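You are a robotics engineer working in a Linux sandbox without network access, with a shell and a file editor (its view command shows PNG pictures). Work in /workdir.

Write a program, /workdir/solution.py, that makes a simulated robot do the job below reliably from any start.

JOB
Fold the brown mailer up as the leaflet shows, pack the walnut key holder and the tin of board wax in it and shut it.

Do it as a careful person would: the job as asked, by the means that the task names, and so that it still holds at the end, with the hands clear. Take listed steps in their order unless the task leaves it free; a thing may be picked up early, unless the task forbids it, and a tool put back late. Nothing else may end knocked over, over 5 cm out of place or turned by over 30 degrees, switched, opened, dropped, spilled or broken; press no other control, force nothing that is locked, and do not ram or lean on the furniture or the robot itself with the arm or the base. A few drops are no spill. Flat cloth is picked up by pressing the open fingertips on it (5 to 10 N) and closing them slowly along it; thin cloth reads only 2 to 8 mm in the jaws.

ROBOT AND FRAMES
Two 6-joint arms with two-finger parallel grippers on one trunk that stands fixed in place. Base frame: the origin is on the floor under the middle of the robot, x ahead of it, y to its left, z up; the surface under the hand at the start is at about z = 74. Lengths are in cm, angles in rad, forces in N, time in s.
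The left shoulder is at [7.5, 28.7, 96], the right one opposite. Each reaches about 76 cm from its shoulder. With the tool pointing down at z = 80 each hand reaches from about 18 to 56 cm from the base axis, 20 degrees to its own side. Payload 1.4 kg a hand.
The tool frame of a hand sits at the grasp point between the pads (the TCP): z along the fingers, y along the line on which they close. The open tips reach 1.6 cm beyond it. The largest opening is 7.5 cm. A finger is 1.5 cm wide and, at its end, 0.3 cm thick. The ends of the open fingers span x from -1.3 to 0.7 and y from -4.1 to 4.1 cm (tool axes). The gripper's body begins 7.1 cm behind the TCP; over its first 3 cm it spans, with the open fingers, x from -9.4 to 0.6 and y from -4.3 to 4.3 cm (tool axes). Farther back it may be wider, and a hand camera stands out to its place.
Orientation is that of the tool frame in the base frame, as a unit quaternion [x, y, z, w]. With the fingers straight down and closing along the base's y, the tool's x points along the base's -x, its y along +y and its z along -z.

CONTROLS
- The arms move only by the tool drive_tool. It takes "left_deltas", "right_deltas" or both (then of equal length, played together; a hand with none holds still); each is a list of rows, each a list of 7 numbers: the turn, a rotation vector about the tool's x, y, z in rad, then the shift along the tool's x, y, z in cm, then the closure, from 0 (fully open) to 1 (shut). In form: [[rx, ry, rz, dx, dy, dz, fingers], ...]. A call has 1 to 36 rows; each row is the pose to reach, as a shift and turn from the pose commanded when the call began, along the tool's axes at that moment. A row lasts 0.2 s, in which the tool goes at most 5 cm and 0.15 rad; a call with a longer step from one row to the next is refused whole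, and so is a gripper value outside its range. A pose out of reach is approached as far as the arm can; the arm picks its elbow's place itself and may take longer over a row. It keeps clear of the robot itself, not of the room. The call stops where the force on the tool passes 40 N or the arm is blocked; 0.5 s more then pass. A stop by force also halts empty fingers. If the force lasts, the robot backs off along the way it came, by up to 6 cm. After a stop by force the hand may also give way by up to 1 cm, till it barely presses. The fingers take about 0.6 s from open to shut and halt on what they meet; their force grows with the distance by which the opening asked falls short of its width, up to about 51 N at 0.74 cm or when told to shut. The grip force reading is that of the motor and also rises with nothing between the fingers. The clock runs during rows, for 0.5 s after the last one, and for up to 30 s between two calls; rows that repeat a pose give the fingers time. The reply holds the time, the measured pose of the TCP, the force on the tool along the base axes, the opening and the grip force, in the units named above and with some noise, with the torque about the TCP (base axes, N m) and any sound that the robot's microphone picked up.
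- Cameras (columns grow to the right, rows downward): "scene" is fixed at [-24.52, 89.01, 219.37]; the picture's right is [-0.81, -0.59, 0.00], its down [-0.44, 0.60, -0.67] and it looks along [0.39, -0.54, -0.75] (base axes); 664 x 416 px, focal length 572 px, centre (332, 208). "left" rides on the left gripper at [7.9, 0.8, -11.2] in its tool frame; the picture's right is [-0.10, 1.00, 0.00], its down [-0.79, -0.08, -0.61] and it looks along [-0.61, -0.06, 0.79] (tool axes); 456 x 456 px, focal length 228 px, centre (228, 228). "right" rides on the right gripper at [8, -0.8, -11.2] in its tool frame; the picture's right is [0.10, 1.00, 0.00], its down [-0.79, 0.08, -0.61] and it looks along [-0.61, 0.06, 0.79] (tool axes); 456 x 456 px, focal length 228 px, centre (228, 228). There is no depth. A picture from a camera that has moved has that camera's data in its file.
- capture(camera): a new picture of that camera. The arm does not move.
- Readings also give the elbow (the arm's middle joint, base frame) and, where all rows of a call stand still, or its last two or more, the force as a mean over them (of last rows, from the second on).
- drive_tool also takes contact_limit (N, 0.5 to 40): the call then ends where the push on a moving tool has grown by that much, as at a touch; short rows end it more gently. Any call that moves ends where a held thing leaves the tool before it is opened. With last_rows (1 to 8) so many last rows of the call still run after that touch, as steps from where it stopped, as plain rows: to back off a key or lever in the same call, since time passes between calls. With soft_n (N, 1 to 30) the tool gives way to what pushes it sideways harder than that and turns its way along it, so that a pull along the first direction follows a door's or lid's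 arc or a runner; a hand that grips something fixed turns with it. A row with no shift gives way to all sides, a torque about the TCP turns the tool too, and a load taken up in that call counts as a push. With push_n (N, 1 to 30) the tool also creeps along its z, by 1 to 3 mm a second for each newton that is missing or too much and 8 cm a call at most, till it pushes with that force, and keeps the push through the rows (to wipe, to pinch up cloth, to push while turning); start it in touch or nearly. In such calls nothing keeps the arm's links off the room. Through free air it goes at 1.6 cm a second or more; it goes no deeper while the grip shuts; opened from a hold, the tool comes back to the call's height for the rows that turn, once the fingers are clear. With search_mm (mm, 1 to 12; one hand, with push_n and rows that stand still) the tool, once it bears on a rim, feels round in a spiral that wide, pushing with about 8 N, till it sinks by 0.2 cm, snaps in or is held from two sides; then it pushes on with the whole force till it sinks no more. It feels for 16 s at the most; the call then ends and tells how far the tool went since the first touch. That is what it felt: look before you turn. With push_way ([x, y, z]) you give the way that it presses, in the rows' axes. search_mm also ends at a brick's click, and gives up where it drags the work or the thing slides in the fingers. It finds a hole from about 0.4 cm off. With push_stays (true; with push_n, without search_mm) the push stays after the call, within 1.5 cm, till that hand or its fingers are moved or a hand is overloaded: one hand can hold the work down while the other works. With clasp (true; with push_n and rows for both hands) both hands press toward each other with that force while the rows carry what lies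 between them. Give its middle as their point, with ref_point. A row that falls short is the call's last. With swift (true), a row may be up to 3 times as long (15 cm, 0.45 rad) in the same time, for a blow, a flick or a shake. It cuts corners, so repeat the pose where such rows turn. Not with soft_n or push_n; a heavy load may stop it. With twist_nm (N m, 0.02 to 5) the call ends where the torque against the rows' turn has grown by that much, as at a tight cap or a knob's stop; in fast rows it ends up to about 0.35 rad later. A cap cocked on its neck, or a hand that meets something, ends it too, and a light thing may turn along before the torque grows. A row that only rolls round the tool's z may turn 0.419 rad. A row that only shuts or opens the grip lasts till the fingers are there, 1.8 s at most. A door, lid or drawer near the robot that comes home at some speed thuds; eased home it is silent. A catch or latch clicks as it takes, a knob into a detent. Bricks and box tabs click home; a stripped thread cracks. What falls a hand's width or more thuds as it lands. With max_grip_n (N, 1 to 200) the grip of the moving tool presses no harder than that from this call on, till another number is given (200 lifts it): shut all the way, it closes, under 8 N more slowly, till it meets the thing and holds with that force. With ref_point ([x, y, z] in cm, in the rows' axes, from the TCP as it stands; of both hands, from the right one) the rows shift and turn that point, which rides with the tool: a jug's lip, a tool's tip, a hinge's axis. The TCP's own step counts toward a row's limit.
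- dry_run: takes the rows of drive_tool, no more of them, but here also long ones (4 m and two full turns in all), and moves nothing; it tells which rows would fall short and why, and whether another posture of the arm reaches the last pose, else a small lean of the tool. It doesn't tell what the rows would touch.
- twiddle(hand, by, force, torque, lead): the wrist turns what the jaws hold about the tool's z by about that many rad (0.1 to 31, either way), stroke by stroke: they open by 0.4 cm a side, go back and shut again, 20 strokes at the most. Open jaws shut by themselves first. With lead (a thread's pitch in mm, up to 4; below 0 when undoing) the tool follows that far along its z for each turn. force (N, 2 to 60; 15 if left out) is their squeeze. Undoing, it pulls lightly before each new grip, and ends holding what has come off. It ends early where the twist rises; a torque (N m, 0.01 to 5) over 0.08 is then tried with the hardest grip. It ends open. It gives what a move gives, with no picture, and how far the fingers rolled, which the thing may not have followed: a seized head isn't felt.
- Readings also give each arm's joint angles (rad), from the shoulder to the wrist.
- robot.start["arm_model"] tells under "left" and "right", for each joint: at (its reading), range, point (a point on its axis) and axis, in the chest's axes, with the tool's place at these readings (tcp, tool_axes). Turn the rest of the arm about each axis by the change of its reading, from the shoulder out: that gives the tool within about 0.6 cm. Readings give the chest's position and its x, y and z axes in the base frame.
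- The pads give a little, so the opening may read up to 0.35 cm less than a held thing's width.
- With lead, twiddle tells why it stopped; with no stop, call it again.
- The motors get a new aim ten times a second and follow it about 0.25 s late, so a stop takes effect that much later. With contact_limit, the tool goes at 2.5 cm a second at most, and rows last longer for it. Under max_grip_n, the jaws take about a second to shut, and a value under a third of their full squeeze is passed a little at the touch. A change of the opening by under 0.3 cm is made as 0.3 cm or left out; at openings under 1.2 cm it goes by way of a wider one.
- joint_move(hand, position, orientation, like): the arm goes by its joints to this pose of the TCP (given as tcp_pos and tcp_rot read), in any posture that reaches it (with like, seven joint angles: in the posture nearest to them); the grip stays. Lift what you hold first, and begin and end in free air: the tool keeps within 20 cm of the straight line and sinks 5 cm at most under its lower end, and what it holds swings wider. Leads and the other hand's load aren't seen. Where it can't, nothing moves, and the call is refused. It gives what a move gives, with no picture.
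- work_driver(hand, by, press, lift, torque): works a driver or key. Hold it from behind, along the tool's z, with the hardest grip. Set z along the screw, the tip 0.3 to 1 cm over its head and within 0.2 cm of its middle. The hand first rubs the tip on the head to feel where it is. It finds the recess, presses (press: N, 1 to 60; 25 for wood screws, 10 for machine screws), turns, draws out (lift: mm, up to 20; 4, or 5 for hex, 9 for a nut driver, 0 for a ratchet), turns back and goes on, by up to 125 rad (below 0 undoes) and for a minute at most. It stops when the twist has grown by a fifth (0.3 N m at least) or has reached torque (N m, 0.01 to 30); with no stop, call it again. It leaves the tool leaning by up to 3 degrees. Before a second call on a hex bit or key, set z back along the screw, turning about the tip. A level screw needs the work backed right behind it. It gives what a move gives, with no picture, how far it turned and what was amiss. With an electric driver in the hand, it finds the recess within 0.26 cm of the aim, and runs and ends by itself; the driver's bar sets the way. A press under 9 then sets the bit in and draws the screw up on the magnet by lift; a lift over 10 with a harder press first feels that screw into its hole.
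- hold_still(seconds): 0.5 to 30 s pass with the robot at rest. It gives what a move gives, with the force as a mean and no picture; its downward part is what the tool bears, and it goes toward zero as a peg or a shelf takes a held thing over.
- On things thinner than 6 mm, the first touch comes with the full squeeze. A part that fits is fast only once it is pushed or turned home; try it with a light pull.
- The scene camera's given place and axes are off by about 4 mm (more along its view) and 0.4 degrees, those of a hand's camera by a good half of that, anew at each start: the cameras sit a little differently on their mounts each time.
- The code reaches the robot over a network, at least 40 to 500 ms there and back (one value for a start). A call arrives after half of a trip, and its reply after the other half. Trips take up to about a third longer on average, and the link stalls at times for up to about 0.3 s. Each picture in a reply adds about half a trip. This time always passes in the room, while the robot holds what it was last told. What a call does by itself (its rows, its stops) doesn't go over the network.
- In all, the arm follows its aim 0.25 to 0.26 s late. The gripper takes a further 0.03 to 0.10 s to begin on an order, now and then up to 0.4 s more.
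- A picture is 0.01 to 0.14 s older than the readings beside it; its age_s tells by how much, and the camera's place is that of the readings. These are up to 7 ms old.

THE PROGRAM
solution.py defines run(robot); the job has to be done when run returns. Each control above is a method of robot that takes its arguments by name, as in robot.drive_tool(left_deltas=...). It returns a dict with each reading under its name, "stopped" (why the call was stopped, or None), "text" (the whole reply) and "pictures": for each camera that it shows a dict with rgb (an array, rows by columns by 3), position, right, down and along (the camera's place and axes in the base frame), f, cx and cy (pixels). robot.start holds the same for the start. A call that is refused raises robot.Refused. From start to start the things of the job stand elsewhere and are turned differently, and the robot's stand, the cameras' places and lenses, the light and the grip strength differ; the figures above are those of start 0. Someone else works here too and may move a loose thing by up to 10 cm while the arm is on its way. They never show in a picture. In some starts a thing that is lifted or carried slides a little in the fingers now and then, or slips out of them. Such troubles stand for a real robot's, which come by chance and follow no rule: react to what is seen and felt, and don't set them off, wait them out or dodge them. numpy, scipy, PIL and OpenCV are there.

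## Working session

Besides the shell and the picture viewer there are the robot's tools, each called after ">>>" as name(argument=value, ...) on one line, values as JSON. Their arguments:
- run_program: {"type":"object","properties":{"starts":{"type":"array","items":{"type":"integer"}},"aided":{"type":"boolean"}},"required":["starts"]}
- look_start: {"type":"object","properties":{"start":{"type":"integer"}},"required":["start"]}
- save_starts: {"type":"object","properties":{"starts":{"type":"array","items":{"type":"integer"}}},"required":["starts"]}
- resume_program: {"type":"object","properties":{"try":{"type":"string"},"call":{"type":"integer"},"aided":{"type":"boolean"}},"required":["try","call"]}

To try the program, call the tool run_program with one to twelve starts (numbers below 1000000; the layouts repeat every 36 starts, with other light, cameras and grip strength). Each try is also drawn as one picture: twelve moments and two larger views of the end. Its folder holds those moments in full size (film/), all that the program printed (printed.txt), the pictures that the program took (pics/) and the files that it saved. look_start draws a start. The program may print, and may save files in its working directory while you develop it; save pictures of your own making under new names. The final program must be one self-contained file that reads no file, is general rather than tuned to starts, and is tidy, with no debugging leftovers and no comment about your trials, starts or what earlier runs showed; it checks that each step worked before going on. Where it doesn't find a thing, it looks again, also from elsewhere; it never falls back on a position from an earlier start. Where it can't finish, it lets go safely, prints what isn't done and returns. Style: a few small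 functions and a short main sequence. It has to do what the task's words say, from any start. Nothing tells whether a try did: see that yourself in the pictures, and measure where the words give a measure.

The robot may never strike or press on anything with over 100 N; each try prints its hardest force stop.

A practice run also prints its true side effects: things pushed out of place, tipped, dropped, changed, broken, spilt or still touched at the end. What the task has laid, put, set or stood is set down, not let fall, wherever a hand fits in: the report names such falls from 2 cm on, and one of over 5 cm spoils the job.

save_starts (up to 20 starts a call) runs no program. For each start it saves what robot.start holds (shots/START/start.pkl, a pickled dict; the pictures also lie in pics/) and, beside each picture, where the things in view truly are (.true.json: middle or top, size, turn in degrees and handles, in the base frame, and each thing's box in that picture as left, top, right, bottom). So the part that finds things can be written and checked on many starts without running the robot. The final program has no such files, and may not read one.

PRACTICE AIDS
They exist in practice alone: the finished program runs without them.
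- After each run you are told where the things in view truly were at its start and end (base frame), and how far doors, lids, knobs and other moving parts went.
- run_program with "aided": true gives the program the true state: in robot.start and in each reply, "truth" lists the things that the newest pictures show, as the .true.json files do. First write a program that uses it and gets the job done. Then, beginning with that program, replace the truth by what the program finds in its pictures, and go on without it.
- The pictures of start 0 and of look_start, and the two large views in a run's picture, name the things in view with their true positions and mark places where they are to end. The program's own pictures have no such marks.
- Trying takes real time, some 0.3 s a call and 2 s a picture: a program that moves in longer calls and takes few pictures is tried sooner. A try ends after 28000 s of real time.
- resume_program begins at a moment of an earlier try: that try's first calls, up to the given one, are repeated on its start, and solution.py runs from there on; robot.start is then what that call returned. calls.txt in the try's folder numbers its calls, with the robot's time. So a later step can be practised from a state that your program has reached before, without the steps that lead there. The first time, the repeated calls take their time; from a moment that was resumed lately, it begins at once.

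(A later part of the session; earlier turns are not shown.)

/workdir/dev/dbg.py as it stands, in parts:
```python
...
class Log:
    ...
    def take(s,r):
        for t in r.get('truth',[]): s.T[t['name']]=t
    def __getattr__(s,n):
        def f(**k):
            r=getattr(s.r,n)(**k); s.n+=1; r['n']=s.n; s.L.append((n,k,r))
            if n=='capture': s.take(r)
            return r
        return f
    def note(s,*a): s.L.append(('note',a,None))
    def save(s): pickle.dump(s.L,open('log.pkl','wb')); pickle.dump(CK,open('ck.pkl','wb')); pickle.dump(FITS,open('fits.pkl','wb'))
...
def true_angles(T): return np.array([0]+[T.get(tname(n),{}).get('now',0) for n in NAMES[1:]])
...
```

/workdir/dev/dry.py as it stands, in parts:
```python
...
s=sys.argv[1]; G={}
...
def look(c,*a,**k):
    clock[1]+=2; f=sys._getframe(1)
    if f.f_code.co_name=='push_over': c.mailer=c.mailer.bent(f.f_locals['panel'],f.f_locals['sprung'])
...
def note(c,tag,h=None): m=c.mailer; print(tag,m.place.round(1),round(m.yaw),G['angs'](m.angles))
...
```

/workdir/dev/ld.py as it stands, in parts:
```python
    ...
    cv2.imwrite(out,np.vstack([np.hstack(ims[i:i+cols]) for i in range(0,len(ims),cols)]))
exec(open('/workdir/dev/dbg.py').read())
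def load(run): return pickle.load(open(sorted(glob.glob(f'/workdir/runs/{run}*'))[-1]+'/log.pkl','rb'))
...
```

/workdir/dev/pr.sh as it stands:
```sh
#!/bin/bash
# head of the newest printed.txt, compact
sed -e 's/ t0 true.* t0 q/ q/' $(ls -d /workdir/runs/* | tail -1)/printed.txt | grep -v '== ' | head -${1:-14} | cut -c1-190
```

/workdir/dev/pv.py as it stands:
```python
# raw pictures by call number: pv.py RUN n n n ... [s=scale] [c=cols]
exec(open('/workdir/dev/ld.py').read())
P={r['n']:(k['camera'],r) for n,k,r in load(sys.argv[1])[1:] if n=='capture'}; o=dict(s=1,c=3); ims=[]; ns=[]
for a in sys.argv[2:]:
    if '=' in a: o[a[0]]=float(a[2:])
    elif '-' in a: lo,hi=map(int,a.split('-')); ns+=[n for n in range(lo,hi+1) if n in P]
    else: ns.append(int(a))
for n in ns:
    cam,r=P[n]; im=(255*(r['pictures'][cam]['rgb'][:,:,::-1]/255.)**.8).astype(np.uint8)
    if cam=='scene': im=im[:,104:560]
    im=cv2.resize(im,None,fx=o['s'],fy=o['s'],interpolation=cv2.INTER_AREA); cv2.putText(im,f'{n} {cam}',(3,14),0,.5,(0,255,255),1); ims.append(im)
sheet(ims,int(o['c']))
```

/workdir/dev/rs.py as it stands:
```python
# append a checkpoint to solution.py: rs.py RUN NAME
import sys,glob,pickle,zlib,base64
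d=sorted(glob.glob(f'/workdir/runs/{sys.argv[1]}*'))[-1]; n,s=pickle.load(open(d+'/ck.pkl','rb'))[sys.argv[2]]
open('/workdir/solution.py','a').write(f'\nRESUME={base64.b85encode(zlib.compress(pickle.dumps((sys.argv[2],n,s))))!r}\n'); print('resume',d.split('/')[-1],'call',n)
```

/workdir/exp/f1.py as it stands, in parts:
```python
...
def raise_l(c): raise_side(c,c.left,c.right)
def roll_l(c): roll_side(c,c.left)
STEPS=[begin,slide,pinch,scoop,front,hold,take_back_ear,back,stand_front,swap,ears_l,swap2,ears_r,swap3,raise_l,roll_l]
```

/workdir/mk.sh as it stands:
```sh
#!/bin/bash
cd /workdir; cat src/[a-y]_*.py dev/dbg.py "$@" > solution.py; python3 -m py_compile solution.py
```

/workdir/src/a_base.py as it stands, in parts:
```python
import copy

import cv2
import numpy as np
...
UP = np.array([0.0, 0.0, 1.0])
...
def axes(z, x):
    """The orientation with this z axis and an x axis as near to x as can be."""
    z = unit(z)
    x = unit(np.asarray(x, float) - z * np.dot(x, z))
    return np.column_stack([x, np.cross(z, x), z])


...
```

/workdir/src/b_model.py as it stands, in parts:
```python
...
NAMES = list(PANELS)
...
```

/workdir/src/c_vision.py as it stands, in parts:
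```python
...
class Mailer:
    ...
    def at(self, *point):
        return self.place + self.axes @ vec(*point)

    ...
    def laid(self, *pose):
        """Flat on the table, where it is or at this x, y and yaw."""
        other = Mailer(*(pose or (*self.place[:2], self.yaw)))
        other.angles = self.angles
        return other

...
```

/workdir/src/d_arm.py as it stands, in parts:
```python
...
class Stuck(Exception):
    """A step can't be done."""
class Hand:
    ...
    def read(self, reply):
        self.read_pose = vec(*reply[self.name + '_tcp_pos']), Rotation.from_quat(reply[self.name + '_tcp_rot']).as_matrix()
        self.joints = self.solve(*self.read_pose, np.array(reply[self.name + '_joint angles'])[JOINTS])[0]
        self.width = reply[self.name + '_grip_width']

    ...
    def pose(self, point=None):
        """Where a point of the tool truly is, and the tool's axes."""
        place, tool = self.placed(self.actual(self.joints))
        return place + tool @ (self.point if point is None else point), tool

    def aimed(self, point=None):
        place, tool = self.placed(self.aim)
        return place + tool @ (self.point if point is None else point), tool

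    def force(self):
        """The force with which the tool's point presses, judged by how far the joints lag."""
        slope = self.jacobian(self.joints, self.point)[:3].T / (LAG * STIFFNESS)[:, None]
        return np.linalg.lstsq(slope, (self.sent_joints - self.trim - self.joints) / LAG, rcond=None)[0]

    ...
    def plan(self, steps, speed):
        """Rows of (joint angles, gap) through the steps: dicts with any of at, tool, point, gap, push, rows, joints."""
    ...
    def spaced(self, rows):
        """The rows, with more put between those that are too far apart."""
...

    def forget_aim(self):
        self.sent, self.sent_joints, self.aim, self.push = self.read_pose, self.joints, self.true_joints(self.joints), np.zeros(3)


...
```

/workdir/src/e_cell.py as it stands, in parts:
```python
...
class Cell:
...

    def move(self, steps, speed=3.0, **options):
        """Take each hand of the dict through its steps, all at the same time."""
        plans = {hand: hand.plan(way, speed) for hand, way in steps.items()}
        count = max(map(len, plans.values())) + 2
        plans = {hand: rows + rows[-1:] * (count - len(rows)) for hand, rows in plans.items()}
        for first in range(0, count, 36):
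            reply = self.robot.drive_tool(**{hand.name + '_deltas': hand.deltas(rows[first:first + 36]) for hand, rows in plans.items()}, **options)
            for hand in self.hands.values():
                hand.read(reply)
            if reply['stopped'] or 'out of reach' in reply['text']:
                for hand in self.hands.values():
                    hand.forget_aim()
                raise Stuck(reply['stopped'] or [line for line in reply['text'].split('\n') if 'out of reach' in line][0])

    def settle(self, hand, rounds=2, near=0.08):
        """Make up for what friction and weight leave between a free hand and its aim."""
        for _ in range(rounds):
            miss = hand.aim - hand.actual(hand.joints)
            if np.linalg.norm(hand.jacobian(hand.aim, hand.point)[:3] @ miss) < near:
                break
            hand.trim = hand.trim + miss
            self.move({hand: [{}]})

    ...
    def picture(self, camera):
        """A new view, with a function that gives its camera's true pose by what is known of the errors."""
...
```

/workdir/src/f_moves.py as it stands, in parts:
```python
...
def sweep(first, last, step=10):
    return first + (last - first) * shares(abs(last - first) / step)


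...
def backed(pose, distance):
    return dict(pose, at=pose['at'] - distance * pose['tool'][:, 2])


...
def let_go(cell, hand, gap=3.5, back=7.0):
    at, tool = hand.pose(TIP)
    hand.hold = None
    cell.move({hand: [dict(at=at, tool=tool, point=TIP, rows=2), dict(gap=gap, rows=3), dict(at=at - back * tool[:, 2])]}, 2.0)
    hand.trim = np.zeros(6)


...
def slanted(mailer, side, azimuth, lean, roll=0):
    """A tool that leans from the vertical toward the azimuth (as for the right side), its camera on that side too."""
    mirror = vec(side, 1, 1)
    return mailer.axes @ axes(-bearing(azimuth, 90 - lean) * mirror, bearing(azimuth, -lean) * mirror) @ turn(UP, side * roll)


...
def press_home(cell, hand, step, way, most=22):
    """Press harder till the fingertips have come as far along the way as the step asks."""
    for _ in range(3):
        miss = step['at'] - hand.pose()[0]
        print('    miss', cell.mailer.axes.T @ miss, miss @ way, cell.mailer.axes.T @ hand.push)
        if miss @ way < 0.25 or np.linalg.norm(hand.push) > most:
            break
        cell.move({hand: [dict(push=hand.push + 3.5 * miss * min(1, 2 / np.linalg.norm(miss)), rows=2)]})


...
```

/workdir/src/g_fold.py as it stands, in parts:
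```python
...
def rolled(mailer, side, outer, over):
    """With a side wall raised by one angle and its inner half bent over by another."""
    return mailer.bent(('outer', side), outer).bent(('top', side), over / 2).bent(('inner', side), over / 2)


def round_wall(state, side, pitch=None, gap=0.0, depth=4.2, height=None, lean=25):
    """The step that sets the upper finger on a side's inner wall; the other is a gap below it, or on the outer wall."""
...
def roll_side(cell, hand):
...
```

```bash
cd /workdir && dev/pr.sh 24
```

```text
    miss [-0.06  0.85 -0.94] 1.1415406986978243 [-0.    1.47 -5.05]
    miss [-0.1   0.65 -0.65] 0.8111826805773843 [-0.2   4.43 -8.35]
    miss [-0.12  0.4  -0.08] 0.1877933814218083 [ -0.55   6.72 -10.64]
[110] rest: [41.9  2.1  0.3] -87 q[451  93] front=83/86 back=79/79 Rfe=-30/-32 Rbe=-11/-26 Lfe=-42/-32
    miss [ 0.03  0.34 -1.07] 1.0898111373280581 [-0.    0.36 -5.59]
    miss [ 0.04  0.27 -0.92] 0.9405657902541614 [ 0.09  1.56 -9.34]
    miss [ 0.06  0.24 -0.89] 0.8993455629601445 [  0.22   2.52 -12.58]
[119] rest: [42.   2.   0.3] -87 t1 true [42.2  1.9  0.1] -87 t0 q[468  84] front=93/95 back=80/79 Rfe=-42/-42 Lfe=-39/-42
    miss [-0.22 -0.29 -0.3 ] -0.3100986195531599 [ 1.02  1.4  -0.27]
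[136] rest: [42.   2.1  0.2] -87 q[293  82] front=88/88 back=68/68 Rfe=-42/-42 Lfe=-38/-42 Lbe=71/75
    miss [ 0.03 -0.57 -0.17] -0.41835503078466285 [ 0.71  1.63 -0.64]
[141] rest: [42.   2.2  0.1] -87 q[256  61] front=88/88 back=62/62 Rfe=-42/-42 Lfe=-38/-42 Lbe=85/84
    miss [-0.26  0.45  0.02] -0.5127941160173496 [ 0.93 -1.29 -0.04]
[146] rest: [42.1  2.1  0.2] -87 q[290  55] front=88/88 back=62/62 Rfe=-42/-42 Lfe=77/77 Lbe=85/84
    miss [0.06 0.14 0.29] -0.04570604291843619 [-1.02  1.26 -0.68]
[162] rest: [42.1  2.   0.2] -87 q[216  35] front=88/88 back=66/66 Rfe=-42/-42 Rbe=68/76 Lfe=77/77 Lbe=83/84
    miss [-0.14 -0.26 -0.1 ] -0.13342767239730913 [-0.67  1.63 -0.73]
[167] rest: [42.1  1.9  0.2] -87 q[215  29] front=88/88 back=62/62 Rfe=-42/-42 Rbe=79/83 Lfe=77/77 Lbe=83/84
    miss [ 0.12  0.45 -0.02] -0.43706410465887946 [-0.93 -1.29 -0.04]
[172] rest: [42.1  2.   0.2] -87 q[265  26] front=88/88 back=62/62 Rfe=77/77 Rbe=79/83 Lfe=77/77 Lbe=83/84
[180] ear: [42.   2.2  0.2] -87 q[123  21] front=88/88 back=62/62 Rfe=77/77 Rbe=80/80 Lfe=76/77 Lbe=83/84 | tip [9.9 4.9 3.9] F [-0.  0. -1.] w 0.2
[190] tilted: [42.6  2.2  1.6] -88 t8 true [42.9  2.   1.6] -89 t8 q[137  15] front=88/87 back=92/92 Rfe=77/77 Rbe=88/86 Lfe=76/77 Lbe=83/84
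[194] raised: [42.6  2.6  0.3] -88 q[131   7] front=88/87 back=92/91 Rfe=77/77 Rbe=88/86 Lfe=76/77 Lbe=83/84 Lo=16/16 | tip [-19.9  -2.3   3.6] F [-1. -1.  0.] w 0.0
[197] rolling: [42.6  2.6  0.3] -88 q[131   7] front=88/87 back=92/91 Rfe=77/77 Rbe=88/91 Lfe=76/90 Lbe=83/90 Lo=90/90 Lt=28/32 Li=28/13 | tip [-8.5 -0.9  6.3] F [ 4.  1. -3.] w 6.97
```

```bash
cd /workdir && python3 - <<'E'
e=open('src/e_cell.py').read()
a,b=e.index('    def move('),e.index('    def settle(')
e=e[:a]+'''    def move(self, steps, speed=3.0, **options):
        """Take each hand of the dict through its steps, all at the same time."""
        plans = {hand: hand.plan(way, speed) for hand, way in steps.items()}
        plans = {hand: rows + rows[-1:] * 2 for hand, rows in plans.items()}
        while plans:
            count = min(max(map(len, plans.values())), 36)
            deltas = {hand.name + '_deltas': hand.deltas((rows + rows[-1:] * count)[:count]) for hand, rows in plans.items()}
            reply = self.robot.drive_tool(**deltas, **options)
            for hand in self.hands.values():
                hand.read(reply)
            let_slip = re.search(r'row (\\d+) \\((\\w+) hand\\): the held thing left', reply['stopped'] or '')
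            if let_slip and not self.hands[let_slip[2]].hold:
                plans = {hand: hand.resumed(plans.get(hand, [])[int(let_slip[1]):]) for hand in self.hands.values()}
            elif reply['stopped'] or 'out of reach' in reply['text']:
                for hand in self.hands.values():
                    hand.forget_aim()
                raise Stuck(reply['stopped'] or [line for line in reply['text'].split('\\n') if 'out of reach' in line][0])
            else:
                plans = {hand: rows[count:] for hand, rows in plans.items() if rows[count:]}

'''+e[b:]
open('src/e_cell.py','w').write(e)
d=open('src/d_arm.py').read()
d=d.replace('''    def forget_aim(self):''','''    def resumed(self, rows):
        """The rows that are left, to go on with them from where the arm was stopped."""
        rows = rows or [(self.sent_joints, self.gap)]
        self.sent, self.sent_joints = self.read_pose, self.joints
        return self.spaced(rows)

    def forget_aim(self):''')
open('src/d_arm.py','w').write(d)
a=open('src/a_base.py').read().replace('import copy\n','import copy\nimport re\n'); open('src/a_base.py','w').write(a)
f=open('src/f_moves.py').read()
f=f.replace("        print('    miss', cell.mailer.axes.T @ miss, miss @ way, cell.mailer.axes.T @ hand.push)\n","")
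open('src/f_moves.py','w').write(f)
E
./mk.sh exp/f1.py; python3 dev/rs.py 053 raise_l; python3 dev/dry.py 9 | grep '!!\|STUCK'
```

```text
resume 053_start9 call 194
   !! l card 0.6 fing:Li roll_l:1155 roll_side:1057
   !! l card -0.7 fing:Lt roll_l:1155 roll_side:1061
   !! l card -0.7 fing:Lt roll_l:1155 roll_side:1064 let_go:775
```

>>> resume_program(try="053_start9", call=194, aided=true)

```text
start 9: the program ran to its end; ended at 382 s after 20 calls; force stops 0; side effects: order box right back ear is still touched; picture: runs/054_start9/film.png
truly, at the start (base frame, cm): brown mailer middle [44.8, 1.3, 74.1], turned -76.0 degrees; walnut key holder middle [42.8, 35.0, 74.9], turned 156.0 degrees; brown mailer inside top [45.2, 1.4, 74.3], turned -76.0 degrees; tin of board wax middle [42.3, -29.7, 74.9], turned 151.0 degrees; brown mailer left front ear middle [33.3, 10.9, 74.1], turned to -0.0 degrees (shut 90.0, open 0.0); brown mailer right front ear middle [39.1, -12.6, 74.1], turned to -0.0 degrees (shut 90.0, open 0.0); brown mailer left outer wall middle [41.7, 13.9, 74.1], turned to -0.0 degrees (shut 90.0, open 0.0); brown mailer left wall top middle [40.9, 17.3, 74.1], turned to 0.0 degrees (shut 90.0, open 0.0); brown mailer left inner wall middle [40.1, 20.6, 74.1], turned to 0.0 degrees (shut 90.0, open 0.0); brown mailer front wall middle [36.1, -0.9, 74.1], turned to 0.0 degrees (shut 90.0, open 0.0); brown mailer right outer wall middle [48.0, -11.3, 74.1], turned to -0.0 degrees (shut 90.0, open 0.0); brown mailer right wall top middle [48.8, -14.7, 74.1], turned to 0.0 degrees (shut 90.0, open 0.0); brown mailer left back ear middle [50.6, 15.2, 74.1], turned to 0.0 degrees (shut 90.0, open 0.0); brown mailer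 right inner wall middle [49.6, -18.1, 74.1], turned to 0.0 degrees (shut 90.0, open 0.0); brown mailer back wall middle [53.6, 3.5, 74.1], turned to -0.0 degrees (shut 90.0, open 0.0); brown mailer right back ear middle [56.4, -8.3, 74.1], turned to 0.0 degrees (shut 90.0, open 0.0)
truly, at the end (base frame, cm): brown mailer middle [43.2, 1.8, 74.2], turned -88.0 degrees; walnut key holder middle [42.8, 35.0, 74.9], turned 156.0 degrees; brown mailer inside top [43.6, 1.8, 74.3], turned -88.0 degrees; tin of board wax middle [42.3, -29.7, 74.9], turned 151.0 degrees; brown mailer right back ear middle [46.6, -7.7, 77.1], turned to 87.5 degrees (shut 90.0, open 0.0); brown mailer right front ear middle [39.8, -8.4, 77.4], turned to 76.7 degrees (shut 90.0, open 0.0); brown mailer right outer wall middle [43.5, -11.2, 74.2], turned to 0.5 degrees (shut 90.0, open 0.0); brown mailer left inner wall middle [42.8, 12.8, 81.5], turned to 44.6 degrees (shut 90.0, open 0.0); brown mailer right wall top middle [43.6, -14.7, 74.2], turned to 0.1 degrees (shut 90.0, open 0.0); brown mailer right lid wing middle [49.2, -9.1, 86.3], turned to 0.1 degrees (shut 90.0, open 0.0); brown mailer left front ear middle [39.3, 11.5, 77.4], turned to 82.7 degrees (shut 90.0, open 0.0); brown mailer left wall top middle [42.8, 15.5, 79.4], turned to 50.1 degrees (shut 90.0, open 0.0); brown mailer back wall middle [49.0, 1.9, 77.3], turned to 91.2 degrees (shut 90.0, open 0.0); brown mailer right inner wall middle [43.7, -18.1, 74.2], turned to -0.1 degrees (shut 90.0, open 0.0); brown mailer left lid wing middle [48.5, 13.0, 86.3], turned to 1.7 degrees (shut 90.0, open 0.0); brown mailer left outer wall middle [42.8, 13.6, 76.6], turned to 51.3 degrees (shut 90.0, open 0.0)
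truly, parts that move: brown mailer left front ear turns from 90 (shut) to 0 (open) degrees: -0 at the start, -78.9 to 147.5 on the way, 82.7 at the end; brown mailer right front ear turns from 90 (shut) to 0 (open) degrees: -0 at the start, -78.9 to 146.9 on the way, 76.7 at the end; brown mailer left outer wall turns from 90 (shut) to 0 (open) degrees: -0 at the start, -0 to 90.5 on the way, 51.3 at the end; brown mailer left wall top turns from 90 (shut) to 0 (open) degrees: 0 at the start, 0 to 88.6 on the way, 50.1 at the end; brown mailer left inner wall turns from 90 (shut) to 0 (open) degrees: 0 at the start, 0 to 79.7 on the way, 44.6 at the end; brown mailer front wall turns from 90 (shut) to 0 (open) degrees: 0 at the start, 0 to 161.5 on the way, 84.8 at the end; brown mailer right outer wall turns from 90 (shut) to 0 (open) degrees: -0 at the start, -0 to 8.9 on the way, 0.5 at the end; brown mailer right wall top turns from 90 (shut) to 0 (open) degrees: 0 at the start, -0.2 to 0.1 on the way, 0.1 at the end
[197] rolling: [42.6  2.6  0.3] -88 t0 true [42.3  1.6  0.2] -84 t0 q[131   7] front=88/87 back=92/91 Rfe=77/77 Rbe=88/91 Lfe=76/90 Lbe=83/90 Lo=90/90 Lt=28/32 Li=28/13 | tip [-8.5 -1.   6.3] F [ 4.  1. -3.] w 6.97
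[200] rolling: [42.6  2.6  0.3] -88 t0 true [42.3  1.6  0.2] -84 t0 q[131   7] front=88/87 back=92/91 Rfe=77/77 Rbe=88/91 Lfe=76/90 Lbe=83/90 Lo=90/90 Lt=55/79 Li=55/12 | tip [-7.1  0.3  5.4] F [ 2.  1. -6.] w 5.27
[204] rolling: [42.6  2.6  0.3] -88 t0 true [43.4  2.   0.1] -90 t0 q[131   7] front=88/85 back=92/91 Rfe=77/77 Rbe=88/86 Lfe=76/89 Lbe=83/90 Lo=90/89 Lt=80/89 Li=80/67 | tip [-8.4  0.6  3.3] F [ 1. -1. -3.] w 2.38
[207] rolling: [42.6  2.6  0.3] -88 t0 true [43.2  1.8  0.2] -89 t0 q[131   7] front=88/85 back=92/91 Rfe=77/77 Rbe=88/87 Lfe=76/91 Lbe=83/93 Lo=90/90 Lt=90/86 Li=90/77 | tip [-8.4  0.1  3.3] F [-2. -1.  2.] w 1.77
[210] squeezed: [42.6  2.6  0.3] -88 t0 true [43.2  1.8  0.2] -89 t0 q[131   7] front=88/85 back=92/91 Rfe=77/77 Rbe=88/87 Lfe=76/92 Lbe=83/94 Lo=90/90 Lt=90/85 Li=90/80 | tip [-8.4  0.1  3.3] F [-2. -1.  2.] w 1.73
[214] == roll_l: [42.8  2.2  0.3] -88 t0 true [43.2  1.8  0.2] -88 t0 q[351 101] front=85/85 back=92/91 Rfe=77/77 Rbe=88/88 Lfe=77/83 Lbe=83/94 Lo=55/51 Lt=92/50 Li=90/45
```

```bash
cd /workdir && python3 - <<'E'
d=open('dev/dbg.py').read()
d=d.replace("            if n=='capture': s.take(r)\n","            if n=='capture': s.take(r)\n            else: [print('   SOUND',s.n,l[:150]) for l in r['text'].split('\\n') if re.search('sound|hear|click|thud',l.lower())]\n")
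open('dev/dbg.py','w').write(d)
x=open('exp/f1.py').read()
x=x.replace("def roll_l(c): roll_side(c,c.left)\n","""def roll_l(cell):
    hand=cell.left; side, flat = hand.side, cell.mailer.laid()
    def see(t): cell.picture(hand.name); T=cell.robot.T; a=true_angles(T); print(cell.robot.n,t,[round(a[NAMES.index((n,side))]) for n in('outer','top','inner')],'w',hand.width,'tip',flat.axes.T@(hand.pose()[0]-flat.place),'F',flat.axes.T@hand.force(),T['brown mailer']['centre'],T['brown mailer']['yaw'])
    parts=[(a, 0.55 * a, dict(pitch=29, gap=np.interp(a, (35, 65), (0, 6.2)))) for a in sweep(20, 80)] + [(90, a, dict(height=np.interp(a, (55, 90, 140), (3.6, 3.2, 2.0)))) for a in sweep(45, 140)]
    steps=[dict(round_wall(rolled(flat, side, outer, over), side, **how), rows=2) for outer, over, how in parts]
    cell.move({hand:steps},1.5); see('140')
    def pitched(p,z=2.6,**k): return dict(round_wall(rolled(flat,side,90,180),side,p),at=flat.at(9.3*side,-1,z),gap=0,rows=5,**k)
    cell.move({hand:[pitched(80)]},1.5); see('shut 80')
    cell.move({hand:[pitched(68)]},1.5); see('68')
    cell.move({hand:[pitched(90)]},1.5); see('90')
    cell.move({hand:[pitched(105)]},1.5); see('105')
    let_go(cell, hand, 4, 9); see('free')
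""")
open('exp/f1.py','w').write(x)
E
./mk.sh exp/f1.py; python3 dev/rs.py 053 raise_l; python3 dev/dry.py 9 | grep '!!\|STUCK'; python3 - <<'E'
import sys; exec(open('/workdir/dev/ld.py').read())
L=load('054')
for n,k,r in L[1:]:
    if r and r['n']==208: print(r['text'])
E
```

```text
resume 053_start9 call 194
   !! l card 0.6 fing:Li roll_l:1161
   !! l card 0.0 fing:Lfe roll_l:1166
   !! arms 0.6 , l card 0.2 fing:lid roll_l:1167 let_go:775
t: 377.3
left_tcp_pos: [42.04, 10.27, 79.31]
left_tcp_rot: [-0.067, 0.967, 0.01, 0.246]
left_wrist_force: [-2.4, 6.2, 6.1]
left_mean force: [-2.85, 6.09, 5.79]
left_ft_torque: [-1.37, -0.29, -0.09]
left_grip_width: 1.73
left_grip_force: 51.1
left_joint angles: [0.56, 0.529, 0.0, 1.967, 0.243, 1.873, 0.637]
left_elbow: [18.99, 21.89, 118.8]
right_tcp_pos: [45.01, -7.41, 78.26]
right_tcp_rot: [-0.044, 0.907, 0.004, 0.42]
right_wrist_force: [-1.1, -2.2, 8.3]
right_mean force: [0.02, -1.82, 8.38]
right_ft_torque: [0.47, -0.25, -0.02]
right_grip_width: 0.2
right_grip_force: 52.0
right_joint angles: [0.651, 0.585, 0.0, 2.164, -0.38, 2.011, 0.374]
right_elbow: [19.21, -19.99, 118.0]
left joints allow a turn about the tool's z of: [1.047, -1.396]
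chest position: [-0.02, 0.01, 96.01]
chest axes: [[1.0, 0.0, 0.0002], [0.0, 1.0, -0.0001], [-0.0002, 0.0001, 1.0]]
```

>>> resume_program(try="053_start9", call=194, aided=true)

```text
start 9: the program ran to its end; ended at 381 s after 12 calls; force stops 0; side effects: order box right back ear is still touched; picture: runs/055_start9/film.png
truly, at the start (base frame, cm): brown mailer middle [44.8, 1.3, 74.1], turned -76.0 degrees; walnut key holder middle [42.8, 35.0, 74.9], turned 156.0 degrees; brown mailer inside top [45.2, 1.4, 74.3], turned -76.0 degrees; tin of board wax middle [42.3, -29.7, 74.9], turned 151.0 degrees; brown mailer left front ear middle [33.3, 10.9, 74.1], turned to -0.0 degrees (shut 90.0, open 0.0); brown mailer right front ear middle [39.1, -12.6, 74.1], turned to -0.0 degrees (shut 90.0, open 0.0); brown mailer left outer wall middle [41.7, 13.9, 74.1], turned to -0.0 degrees (shut 90.0, open 0.0); brown mailer left wall top middle [40.9, 17.3, 74.1], turned to 0.0 degrees (shut 90.0, open 0.0); brown mailer left inner wall middle [40.1, 20.6, 74.1], turned to 0.0 degrees (shut 90.0, open 0.0); brown mailer front wall middle [36.1, -0.9, 74.1], turned to 0.0 degrees (shut 90.0, open 0.0); brown mailer right outer wall middle [48.0, -11.3, 74.1], turned to -0.0 degrees (shut 90.0, open 0.0); brown mailer right wall top middle [48.8, -14.7, 74.1], turned to 0.0 degrees (shut 90.0, open 0.0); brown mailer left back ear middle [50.6, 15.2, 74.1], turned to 0.0 degrees (shut 90.0, open 0.0); brown mailer right inner wall middle [49.6, -18.1, 74.1], turned to 0.0 degrees (shut 90.0, open 0.0); brown mailer back wall middle [53.6, 3.5, 74.1], turned to -0.0 degrees (shut 90.0, open 0.0); brown mailer right back ear middle [56.4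, -8.3, 74.1], turned to 0.0 degrees (shut 90.0, open 0.0)
truly, at the end (base frame, cm): brown mailer middle [43.1, 1.9, 74.2], turned -88.0 degrees; walnut key holder middle [42.8, 35.0, 74.9], turned 156.0 degrees; brown mailer inside top [43.5, 2.0, 74.3], turned -88.0 degrees; tin of board wax middle [42.3, -29.7, 74.9], turned 151.0 degrees; brown mailer right back ear middle [46.6, -7.5, 77.1], turned to 87.9 degrees (shut 90.0, open 0.0); brown mailer right front ear middle [39.9, -8.3, 77.4], turned to 76.8 degrees (shut 90.0, open 0.0); brown mailer right outer wall middle [43.5, -11.1, 74.2], turned to 0.8 degrees (shut 90.0, open 0.0); brown mailer right wall top middle [43.7, -14.5, 74.2], turned to 0.1 degrees (shut 90.0, open 0.0); brown mailer left inner wall middle [42.7, 12.9, 81.4], turned to 40.5 degrees (shut 90.0, open 0.0); brown mailer right lid wing middle [49.2, -8.9, 86.3], turned to 0.1 degrees (shut 90.0, open 0.0); brown mailer back wall middle [48.9, 2.2, 77.3], turned to 91.2 degrees (shut 90.0, open 0.0); brown mailer left front ear middle [39.2, 11.6, 77.4], turned to 83.4 degrees (shut 90.0, open 0.0); brown mailer right inner wall middle [43.8, -18.0, 74.3], turned to -0.1 degrees (shut 90.0, open 0.0); brown mailer left lid wing middle [48.4, 13.2, 86.3], turned to 0.6 degrees (shut 90.0, open 0.0); brown mailer left wall top middle [42.6, 15.6, 79.4], turned to 56.1 degrees (shut 90.0, open 0.0); brown mailer front wall middle [36.9, 1.7, 77.3], turned to 85.7 degrees (shut 90.0, open 0.0)
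truly, parts that move: brown mailer left front ear turns from 90 (shut) to 0 (open) degrees: -0 at the start, -0 to 93 on the way, 83.4 at the end; brown mailer right front ear turns from 90 (shut) to 0 (open) degrees: -0 at the start, -0 to 76.8 on the way, 76.8 at the end; brown mailer left outer wall turns from 90 (shut) to 0 (open) degrees: -0 at the start, -0 to 90.6 on the way, 76.5 at the end; brown mailer left wall top turns from 90 (shut) to 0 (open) degrees: 0 at the start, 0 to 97.3 on the way, 56.1 at the end; brown mailer left inner wall turns from 90 (shut) to 0 (open) degrees: 0 at the start, 0 to 72.3 on the way, 40.5 at the end; brown mailer front wall turns from 90 (shut) to 0 (open) degrees: 0 at the start, 0 to 86.8 on the way, 85.7 at the end; brown mailer right outer wall turns from 90 (shut) to 0 (open) degrees: -0 at the start, -0 to 1.9 on the way, 0.8 at the end; brown mailer right wall top turns from 90 (shut) to 0 (open) degrees: 0 at the start, 0 to 0.1 on the way, 0.1 at the end
196 140 [90, 93, 34] w 3.74 tip [-7.62  0.07  3.98] F [ 1.6   1.39 -6.09] [42.5, 1.7, 74.1] -85.0
198 shut 80 [89, 97, 64] w 1.84 tip [-8.51  1.12  4.23] F [ 0.69  1.39 -9.16] [43.1, 2.0, 74.5] -89.0
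200 68 [89, 96, 66] w 1.84 tip [-8.99  0.68  3.67] F [-1.94 -3.83  6.51] [42.8, 2.1, 74.1] -88.0
202 90 [89, 96, 66] w 1.67 tip [-8.79  0.75  3.93] F [-0.38 -1.57 -0.37] [42.9, 2.1, 74.2] -88.0
204 105 [91, 90, 72] w 1.9 tip [-8.42  0.53  4.72] F [-0.57 -2.16  4.54] [42.9, 1.9, 74.5] -87.0
206 free [91, 57, 40] w 3.98 tip [-6.7  -3.72 12.43] F [-0.12 -0.12  1.04] [43.1, 1.9, 74.2] -88.0
[206] == roll_l: [42.6  2.6  0.3] -88 t0 true [43.1  1.9  0.2] -88 t0 q[131   7] front=88/86 back=92/91 Rfe=77/77 Rbe=88/88 Lfe=76/84 Lbe=83/95 Lo=16/91 Lt=10/57 Li=8/40
```

```bash
cd /workdir && python3 - <<'E'
x=open('exp/f1.py').read()
a,b=x.index("    parts=[(a, 0.55"),x.index("    let_go(cell, hand, 4, 9); see")
x=x[:a]+"""    parts=[(a, 0.55 * a, dict(pitch=27, gap=np.interp(a, (35, 65), (0, 7.3)))) for a in sweep(20, 80)] + [(90, a, dict(height=np.interp(a, (55, 90, 150), (2.2, 2.0, 1.6)),depth=np.interp(a,(55,90,150),(3.7,3.9,4.8)))) for a in sweep(45, 150)]
    steps=[dict(round_wall(rolled(flat, side, outer, over), side, **how), rows=2, push=-UP*np.interp(over,(40,90),(0,4))) for outer, over, how in parts]
    k=len(sweep(20,80))+5
    cell.move({hand:steps[:k]},1.5); see('90')
    cell.move({hand:steps[k:]},1.5); see('150')
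    def pitched(p,z,g,**k): return dict(round_wall(rolled(flat,side,90,180),side,p),at=flat.at((10.05-max(g,1)/2)*side,-1,z),gap=g,rows=4,**k)
    st=pitched(89,.9,3,push=-5*UP); cell.move({hand:[st]},1.5); press_home(cell,hand,st,-UP); see('low')
    cell.move({hand:[pitched(89,.9,3)]},1.5); see('relaxed')
    cell.move({hand:[pitched(89,.9,0)]},1.5); see('shut')
    cell.move({hand:[pitched(89,.9,0,push=-10*UP)]},1.5); see('pressed')
"""+x[b:]
open('exp/f1.py','w').write(x)
E
./mk.sh exp/f1.py; python3 dev/rs.py 053 raise_l; python3 dev/dry.py 9 | grep '!!\|STUCK'
```

```text
resume 053_start9 call 194
   !! l card -0.7 fing:Li roll_l:1162
   !! l card -0.9 fing:Lfe roll_l:1167
   !! l card -0.7 fing:Lfe roll_l:1168
   !! l card -0.7 fing:Lfe roll_l:1169 let_go:775
```

>>> resume_program(try="053_start9", call=194, aided=true)

```text
start 9: the program ran to its end; ended at 381 s after 14 calls; force stops 0; side effects: order box right back ear is still touched; picture: runs/056_start9/film.png
truly, at the start (base frame, cm): brown mailer middle [44.8, 1.3, 74.1], turned -76.0 degrees; walnut key holder middle [42.8, 35.0, 74.9], turned 156.0 degrees; brown mailer inside top [45.2, 1.4, 74.3], turned -76.0 degrees; tin of board wax middle [42.3, -29.7, 74.9], turned 151.0 degrees; brown mailer left front ear middle [33.3, 10.9, 74.1], turned to -0.0 degrees (shut 90.0, open 0.0); brown mailer right front ear middle [39.1, -12.6, 74.1], turned to -0.0 degrees (shut 90.0, open 0.0); brown mailer left outer wall middle [41.7, 13.9, 74.1], turned to -0.0 degrees (shut 90.0, open 0.0); brown mailer left wall top middle [40.9, 17.3, 74.1], turned to 0.0 degrees (shut 90.0, open 0.0); brown mailer left inner wall middle [40.1, 20.6, 74.1], turned to 0.0 degrees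 (shut 90.0, open 0.0); brown mailer front wall middle [36.1, -0.9, 74.1], turned to 0.0 degrees (shut 90.0, open 0.0); brown mailer right outer wall middle [48.0, -11.3, 74.1], turned to -0.0 degrees (shut 90.0, open 0.0); brown mailer right wall top middle [48.8, -14.7, 74.1], turned to 0.0 degrees (shut 90.0, open 0.0); brown mailer left back ear middle [50.6, 15.2, 74.1], turned to 0.0 degrees (shut 90.0, open 0.0); brown mailer right inner wall middle [49.6, -18.1, 74.1], turned to 0.0 degrees (shut 90.0, open 0.0); brown mailer back wall middle [53.6, 3.5, 74.1], turned to -0.0 degrees (shut 90.0, open 0.0); brown mailer right back ear middle [56.4, -8.3, 74.1], turned to 0.0 degrees (shut 90.0, open 0.0)
truly, at the end (base frame, cm): brown mailer middle [42.8, 2.0, 74.2], turned -87.0 degrees; walnut key holder middle [42.8, 35.0, 74.9], turned 156.0 degrees; brown mailer inside top [43.2, 2.0, 74.3], turned -87.0 degrees; tin of board wax middle [42.3, -29.7, 74.9], turned 151.0 degrees; brown mailer right back ear middle [46.5, -7.4, 77.1], turned to 88.6 degrees (shut 90.0, open 0.0); brown mailer right front ear middle [39.6, -8.3, 77.5], turned to 76.7 degrees (shut 90.0, open 0.0); brown mailer right outer wall middle [43.5, -11.0, 74.2], turned to 0.4 degrees (shut 90.0, open 0.0); brown mailer left wall top middle [42.3, 11.8, 80.6], turned to 63.3 degrees (shut 90.0, open 0.0); brown mailer left front ear middle [38.7, 11.3, 77.5], turned to 89.1 degrees (shut 90.0, open 0.0); brown mailer left inner wall middle [42.5, 8.9, 79.0], turned to 63.8 degrees (shut 90.0, open 0.0); brown mailer right wall top middle [43.7, -14.5, 74.2], turned to 0.1 degrees (shut 90.0, open 0.0); brown mailer left outer wall middle [42.3, 11.9, 77.3], turned to 87.6 degrees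 (shut 90.0, open 0.0); brown mailer right lid wing middle [49.1, -8.7, 86.3], turned to 0.1 degrees (shut 90.0, open 0.0); brown mailer back wall middle [48.6, 2.3, 77.3], turned to 91.3 degrees (shut 90.0, open 0.0); brown mailer right inner wall middle [43.8, -17.9, 74.2], turned to -0.1 degrees (shut 90.0, open 0.0); brown mailer left lid wing middle [48.0, 13.3, 86.3], turned to 1.1 degrees (shut 90.0, open 0.0)
truly, parts that move: brown mailer left front ear turns from 90 (shut) to 0 (open) degrees: -0 at the start, -0 to 89.8 on the way, 89.1 at the end; brown mailer right front ear turns from 90 (shut) to 0 (open) degrees: -0 at the start, -0 to 76.8 on the way, 76.7 at the end; brown mailer left outer wall turns from 90 (shut) to 0 (open) degrees: -0 at the start, -0 to 90.3 on the way, 87.6 at the end; brown mailer left wall top turns from 90 (shut) to 0 (open) degrees: 0 at the start, 0 to 76.5 on the way, 63.3 at the end; brown mailer left inner wall turns from 90 (shut) to 0 (open) degrees: 0 at the start, 0 to 111.6 on the way, 63.8 at the end; brown mailer front wall turns from 90 (shut) to 0 (open) degrees: 0 at the start, 0 to 86.8 on the way, 83.2 at the end; brown mailer right outer wall turns from 90 (shut) to 0 (open) degrees: -0 at the start, -0 to 0.8 on the way, 0.4 at the end; brown mailer right wall top turns from 90 (shut) to 0 (open) degrees: 0 at the start, 0 to 0.1 on the way, 0.1 at the end
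196 90 [90, 67, 22] w 6.6 tip [-8.19 -0.08  4.53] F [ 3.02  0.57 -6.71] [42.4, 1.3, 74.1] -84.0
198 150 [89, 76, 90] w 3.43 tip [-8.51 -1.23  1.58] F [-0.65 -0.56 -3.08] [42.4, 1.4, 74.1] -84.0
200 low [89, 75, 93] w 2.96 tip [-8.37 -1.72  0.31] F [-1.35 -0.64 -0.95] [42.7, 1.6, 74.1] -86.0
202 relaxed [89, 74, 92] w 2.99 tip [-8.4  -1.71  0.34] F [-0.74  0.4   1.15] [42.7, 1.6, 74.2] -86.0
204 shut [90, 68, 112] w 0.88 tip [-9.11 -1.38  0.36] F [-0.83  0.03  1.63] [42.8, 1.9, 74.1] -87.0
206 pressed [90, 69, 112] w 0.88 tip [-9.11 -1.24  0.4 ] F [-0.76 -0.09 -7.76] [42.8, 2.0, 74.1] -87.0
208 free [88, 63, 64] w 3.98 tip [-9.13 -5.1   8.67] F [-0.28  0.19 -0.13] [42.8, 2.0, 74.2] -87.0
[208] == roll_l: [42.6  2.6  0.3] -88 t0 true [42.8  2.   0.2] -87 t0 q[131   7] front=88/83 back=92/91 Rfe=77/77 Rbe=88/89 Lfe=76/89 Lbe=83/89 Lo=16/88 Lt=10/63 Li=8/64
```

```bash
cd /workdir && python3 - <<'E'
x=open('exp/f1.py').read()
a,b=x.index("    st=pitched(89,.9,3"),x.index("    let_go(cell, hand, 4, 9); see")
x=x[:a]+"""    cell.move({hand:[pitched(89,1.6,3)]},1.5); see('low')
    cell.move({hand:[pitched(89,1.6,0)]},1.5); see('shut')
    for g in (12,6,4):
        cell.move({hand:[dict(rows=6)]},1.5,max_grip_n=g); see(f'grip {g}')
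    cell.move({hand:[dict(rows=4,push=-16*UP)]},1.5,max_grip_n=8); see('pressed')
    cell.move({hand:[dict(rows=4,push=-16*UP)]},1.5,max_grip_n=3); see('grip 3')
    cell.move({hand:[dict(rows=4)]},1.5,max_grip_n=200); see('full')
"""+x[b:]
open('exp/f1.py','w').write(x)
E
./mk.sh exp/f1.py; python3 dev/rs.py 053 raise_l; python3 dev/dry.py 9 | grep 'STUCK\|Error'
```

```text
resume 053_start9 call 194
```

>>> resume_program(try="053_start9", call=194, aided=true)

```text
start 9: the program ran to its end; ended at 391 s after 23 calls; force stops 0; side effects: order box right back ear is still touched; picture: runs/057_start9/film.png
truly, at the start (base frame, cm): brown mailer middle [44.8, 1.3, 74.1], turned -76.0 degrees; walnut key holder middle [42.8, 35.0, 74.9], turned 156.0 degrees; brown mailer inside top [45.2, 1.4, 74.3], turned -76.0 degrees; tin of board wax middle [42.3, -29.7, 74.9], turned 151.0 degrees; brown mailer left front ear middle [33.3, 10.9, 74.1], turned to -0.0 degrees (shut 90.0, open 0.0); brown mailer right front ear middle [39.1, -12.6, 74.1], turned to -0.0 degrees (shut 90.0, open 0.0); brown mailer left outer wall middle [41.7, 13.9, 74.1], turned to -0.0 degrees (shut 90.0, open 0.0); brown mailer left wall top middle [40.9, 17.3, 74.1], turned to 0.0 degrees (shut 90.0, open 0.0); brown mailer left inner wall middle [40.1, 20.6, 74.1], turned to 0.0 degrees (shut 90.0, open 0.0); brown mailer front wall middle [36.1, -0.9, 74.1], turned to 0.0 degrees (shut 90.0, open 0.0); brown mailer right outer wall middle [48.0, -11.3, 74.1], turned to -0.0 degrees (shut 90.0, open 0.0); brown mailer right wall top middle [48.8, -14.7, 74.1], turned to 0.0 degrees (shut 90.0, open 0.0); brown mailer left back ear middle [50.6,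 15.2, 74.1], turned to 0.0 degrees (shut 90.0, open 0.0); brown mailer right inner wall middle [49.6, -18.1, 74.1], turned to 0.0 degrees (shut 90.0, open 0.0); brown mailer back wall middle [53.6, 3.5, 74.1], turned to -0.0 degrees (shut 90.0, open 0.0); brown mailer right back ear middle [56.4, -8.3, 74.1], turned to 0.0 degrees (shut 90.0, open 0.0)
truly, at the end (base frame, cm): brown mailer middle [43.0, 1.9, 74.1], turned -88.0 degrees; walnut key holder middle [42.8, 35.0, 74.9], turned 156.0 degrees; brown mailer inside top [43.4, 1.9, 74.3], turned -88.0 degrees; tin of board wax middle [42.3, -29.7, 74.9], turned 151.0 degrees; brown mailer right back ear middle [46.6, -7.5, 77.1], turned to 88.2 degrees (shut 90.0, open 0.0); brown mailer right front ear middle [39.7, -8.3, 77.4], turned to 76.7 degrees (shut 90.0, open 0.0); brown mailer right outer wall middle [43.5, -11.1, 74.2], turned to 0.6 degrees (shut 90.0, open 0.0); brown mailer left wall top middle [42.6, 11.4, 80.6], turned to 72.1 degrees (shut 90.0, open 0.0); brown mailer left front ear middle [39.1, 11.3, 77.4], turned to 89.5 degrees (shut 90.0, open 0.0); brown mailer right wall top middle [43.6, -14.5, 74.2], turned to 0.1 degrees (shut 90.0, open 0.0); brown mailer right lid wing middle [49.1, -8.9, 86.3], turned to 0.1 degrees (shut 90.0, open 0.0); brown mailer left inner wall middle [42.7, 11.1, 77.6], turned to 107.0 degrees (shut 90.0, open 0.0); brown mailer left outer wall middle [42.6, 11.8, 77.3], turned to 89.8 degrees (shut 90.0, open 0.0); brown mailer back wall middle [48.8, 2.1, 77.3], turned to 91.2 degrees (shut 90.0, open 0.0); brown mailer right inner wall middle [43.8, -18.0, 74.3], turned to -0.1 degrees (shut 90.0, open 0.0); brown mailer left lid wing middle [48.3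, 13.2, 86.3], turned to -1.1 degrees (shut 90.0, open 0.0)
truly, parts that move: brown mailer left front ear turns from 90 (shut) to 0 (open) degrees: -0 at the start, -0 to 90.1 on the way, 89.5 at the end; brown mailer right front ear turns from 90 (shut) to 0 (open) degrees: -0 at the start, -0 to 76.8 on the way, 76.7 at the end; brown mailer left outer wall turns from 90 (shut) to 0 (open) degrees: -0 at the start, -0 to 90.4 on the way, 89.8 at the end; brown mailer left wall top turns from 90 (shut) to 0 (open) degrees: 0 at the start, 0 to 88.2 on the way, 72.1 at the end; brown mailer left inner wall turns from 90 (shut) to 0 (open) degrees: 0 at the start, 0 to 111 on the way, 107 at the end; brown mailer front wall turns from 90 (shut) to 0 (open) degrees: 0 at the start, 0 to 86.8 on the way, 84.3 at the end; brown mailer right outer wall turns from 90 (shut) to 0 (open) degrees: -0 at the start, -0 to 0.8 on the way, 0.6 at the end; brown mailer right wall top turns from 90 (shut) to 0 (open) degrees: 0 at the start, 0 to 0.1 on the way, 0.1 at the end
196 90 [90, 68, 21] w 6.6 tip [-8.33  0.01  4.53] F [ 3.89  0.83 -7.55] [42.4, 1.4, 74.1] -85.0
198 150 [90, 88, 75] w 3.47 tip [-8.39 -1.22  1.61] F [-0.75 -0.35 -3.88] [42.4, 1.4, 74.1] -85.0
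201 low [89, 86, 71] w 2.99 tip [-7.91 -0.7   1.86] F [-1.38 -1.07  1.64] [43.0, 1.8, 74.1] -88.0
203 shut [90, 69, 111] w 0.85 tip [-9.08 -0.65  1.91] F [ 0.4   1.64 -4.28] [43.0, 1.9, 74.1] -88.0
205 grip 12 [90, 69, 111] w 0.88 tip [-9.08 -0.65  1.9 ] F [ 0.33  1.44 -3.82] [43.0, 1.9, 74.1] -88.0
207 grip 6 [90, 69, 111] w 0.92 tip [-9.09 -0.64  1.9 ] F [ 0.33  1.41 -3.74] [43.0, 1.9, 74.1] -88.0
209 grip 4 [90, 69, 111] w 0.92 tip [-9.09 -0.64  1.9 ] F [ 0.33  1.41 -3.74] [43.0, 1.9, 74.1] -88.0
211 pressed [90, 70, 110] w 0.95 tip [-8.98 -0.57  1.77] F [ -0.19   0.35 -15.94] [43.0, 1.9, 74.1] -88.0
213 grip 3 [90, 71, 109] w 0.99 tip [-9.02 -0.84  1.19] F [ -0.72  -0.56 -13.19] [43.0, 1.9, 74.1] -88.0
215 full [90, 72, 108] w 0.88 tip [-9.14 -0.9   1.12] F [-1.   -1.23  3.39] [43.0, 1.9, 74.1] -88.0
217 free [90, 72, 107] w 3.98 tip [-9.64 -4.77  9.14] F [ 0.02 -0.62  1.73] [43.0, 1.9, 74.1] -88.0
[217] == roll_l: [42.6  2.6  0.3] -88 t0 true [43.   1.9  0.1] -88 t0 q[131   7] front=88/84 back=92/91 Rfe=77/77 Rbe=88/88 Lfe=76/90 Lbe=83/90 Lo=16/90 Lt=10/72 Li=8/107
```

```bash
cd /workdir && python3 dev/pv.py 057 215 217 c=2 s=1.5; cat > /tmp/e.py <<'E'
x=open('exp/f1.py').read()
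x=x.replace("STEPS=[","""def seat_l(cell):
    hand=cell.left; side=hand.side; cell.mailer=rolled(cell.mailer,side,90,180)
    cell.look(0.5, 1.5, 0.1, {('top', side): 4, ('inner', side): 4}); cell.note('looked'); flat=cell.mailer.laid()
    def see(t): cell.picture(hand.name); T=cell.robot.T; a=true_angles(T); print(cell.robot.n,t,[round(a[NAMES.index((n,side))]) for n in('outer','top','inner')],a[1:3],'w',hand.width,'tip',flat.axes.T@(hand.pose()[0]-flat.place),'F',flat.axes.T@hand.force())
    tool=slanted(flat,side,0,35,0); p=dict(at=flat.at(9.1*side,-1,6.6),tool=tool,point=(0.6,0,1.3))
    cell.move({hand:[dict(at=hand.aimed()[0]+3*UP,gap=0),backed(p,3),dict(p,at=p['at']+UP)]}); cell.settle(hand)
    for f in (4,8,14,22):
        cell.move({hand:[dict(p,push=-f*UP,rows=4)]},1); see(f)
    cell.move({hand:[dict(at=p['at']+6*UP)]}); see('free')
STEPS=[""").replace("roll_l]","roll_l,seat_l]")
open('exp/f1.py','w').write(x)
E
python3 /tmp/e.py; ./mk.sh exp/f1.py; python3 dev/rs.py 057 roll_l; python3 dev/dry.py 9 | grep '!!\|STUCK\|Error'
```

```text
resume 057_start9 call 217
```

View /workdir/view/a.png

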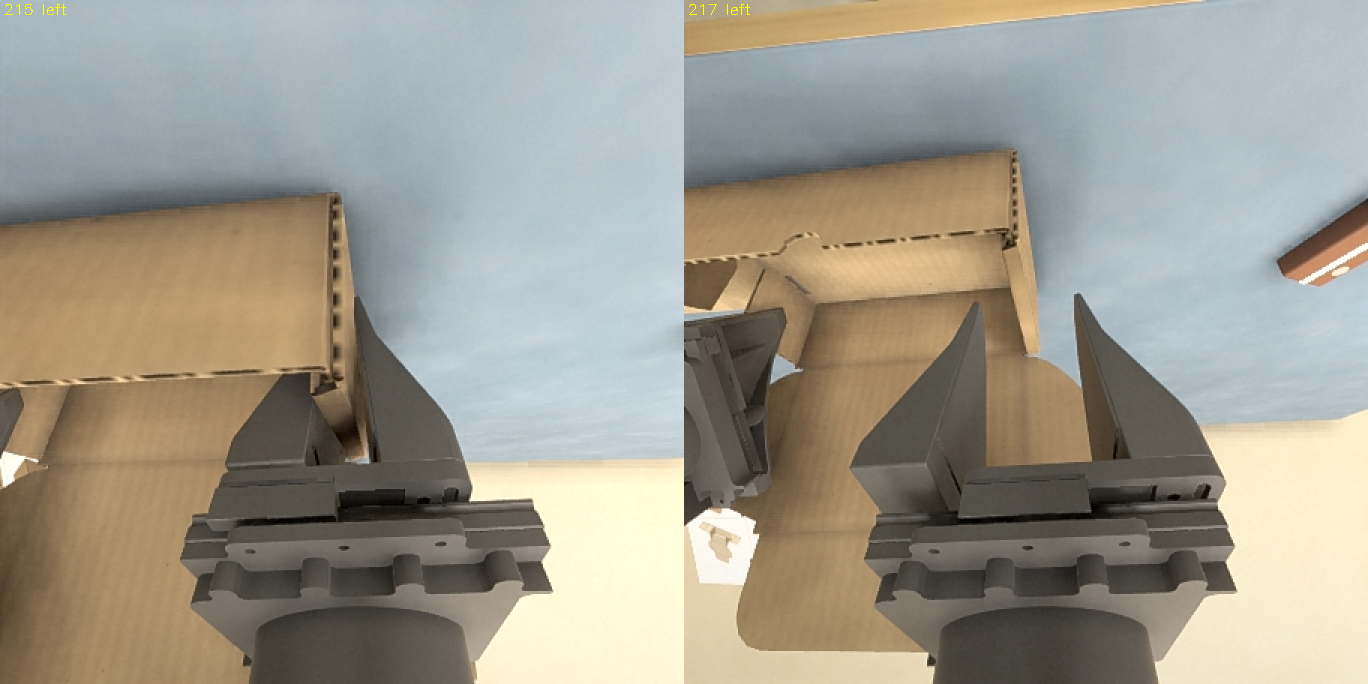

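```bash
cd /workdir && python3 - <<'E'
x=open('exp/f1.py').read()
x=x.replace("tool=slanted(flat,side,0,35,0); p=dict(at=flat.at(9.1*side,-1,6.6),tool=tool,point=(0.6,0,1.3))","p=dict(round_wall(flat,side,36),at=flat.at(8*side,-1,6.3))").replace("backed(p,3),dict(p,at=p['at']+UP)]","dict(p,at=p['at']+2*UP)]").replace("; cell.settle(hand)\n    for f in","\n    for f in")
open('exp/f1.py','w').write(x)
E
./mk.sh exp/f1.py; python3 dev/rs.py 057 roll_l; python3 dev/dry.py 9 | grep '!!\|STUCK\|Error'
```

```text
resume 057_start9 call 217
```

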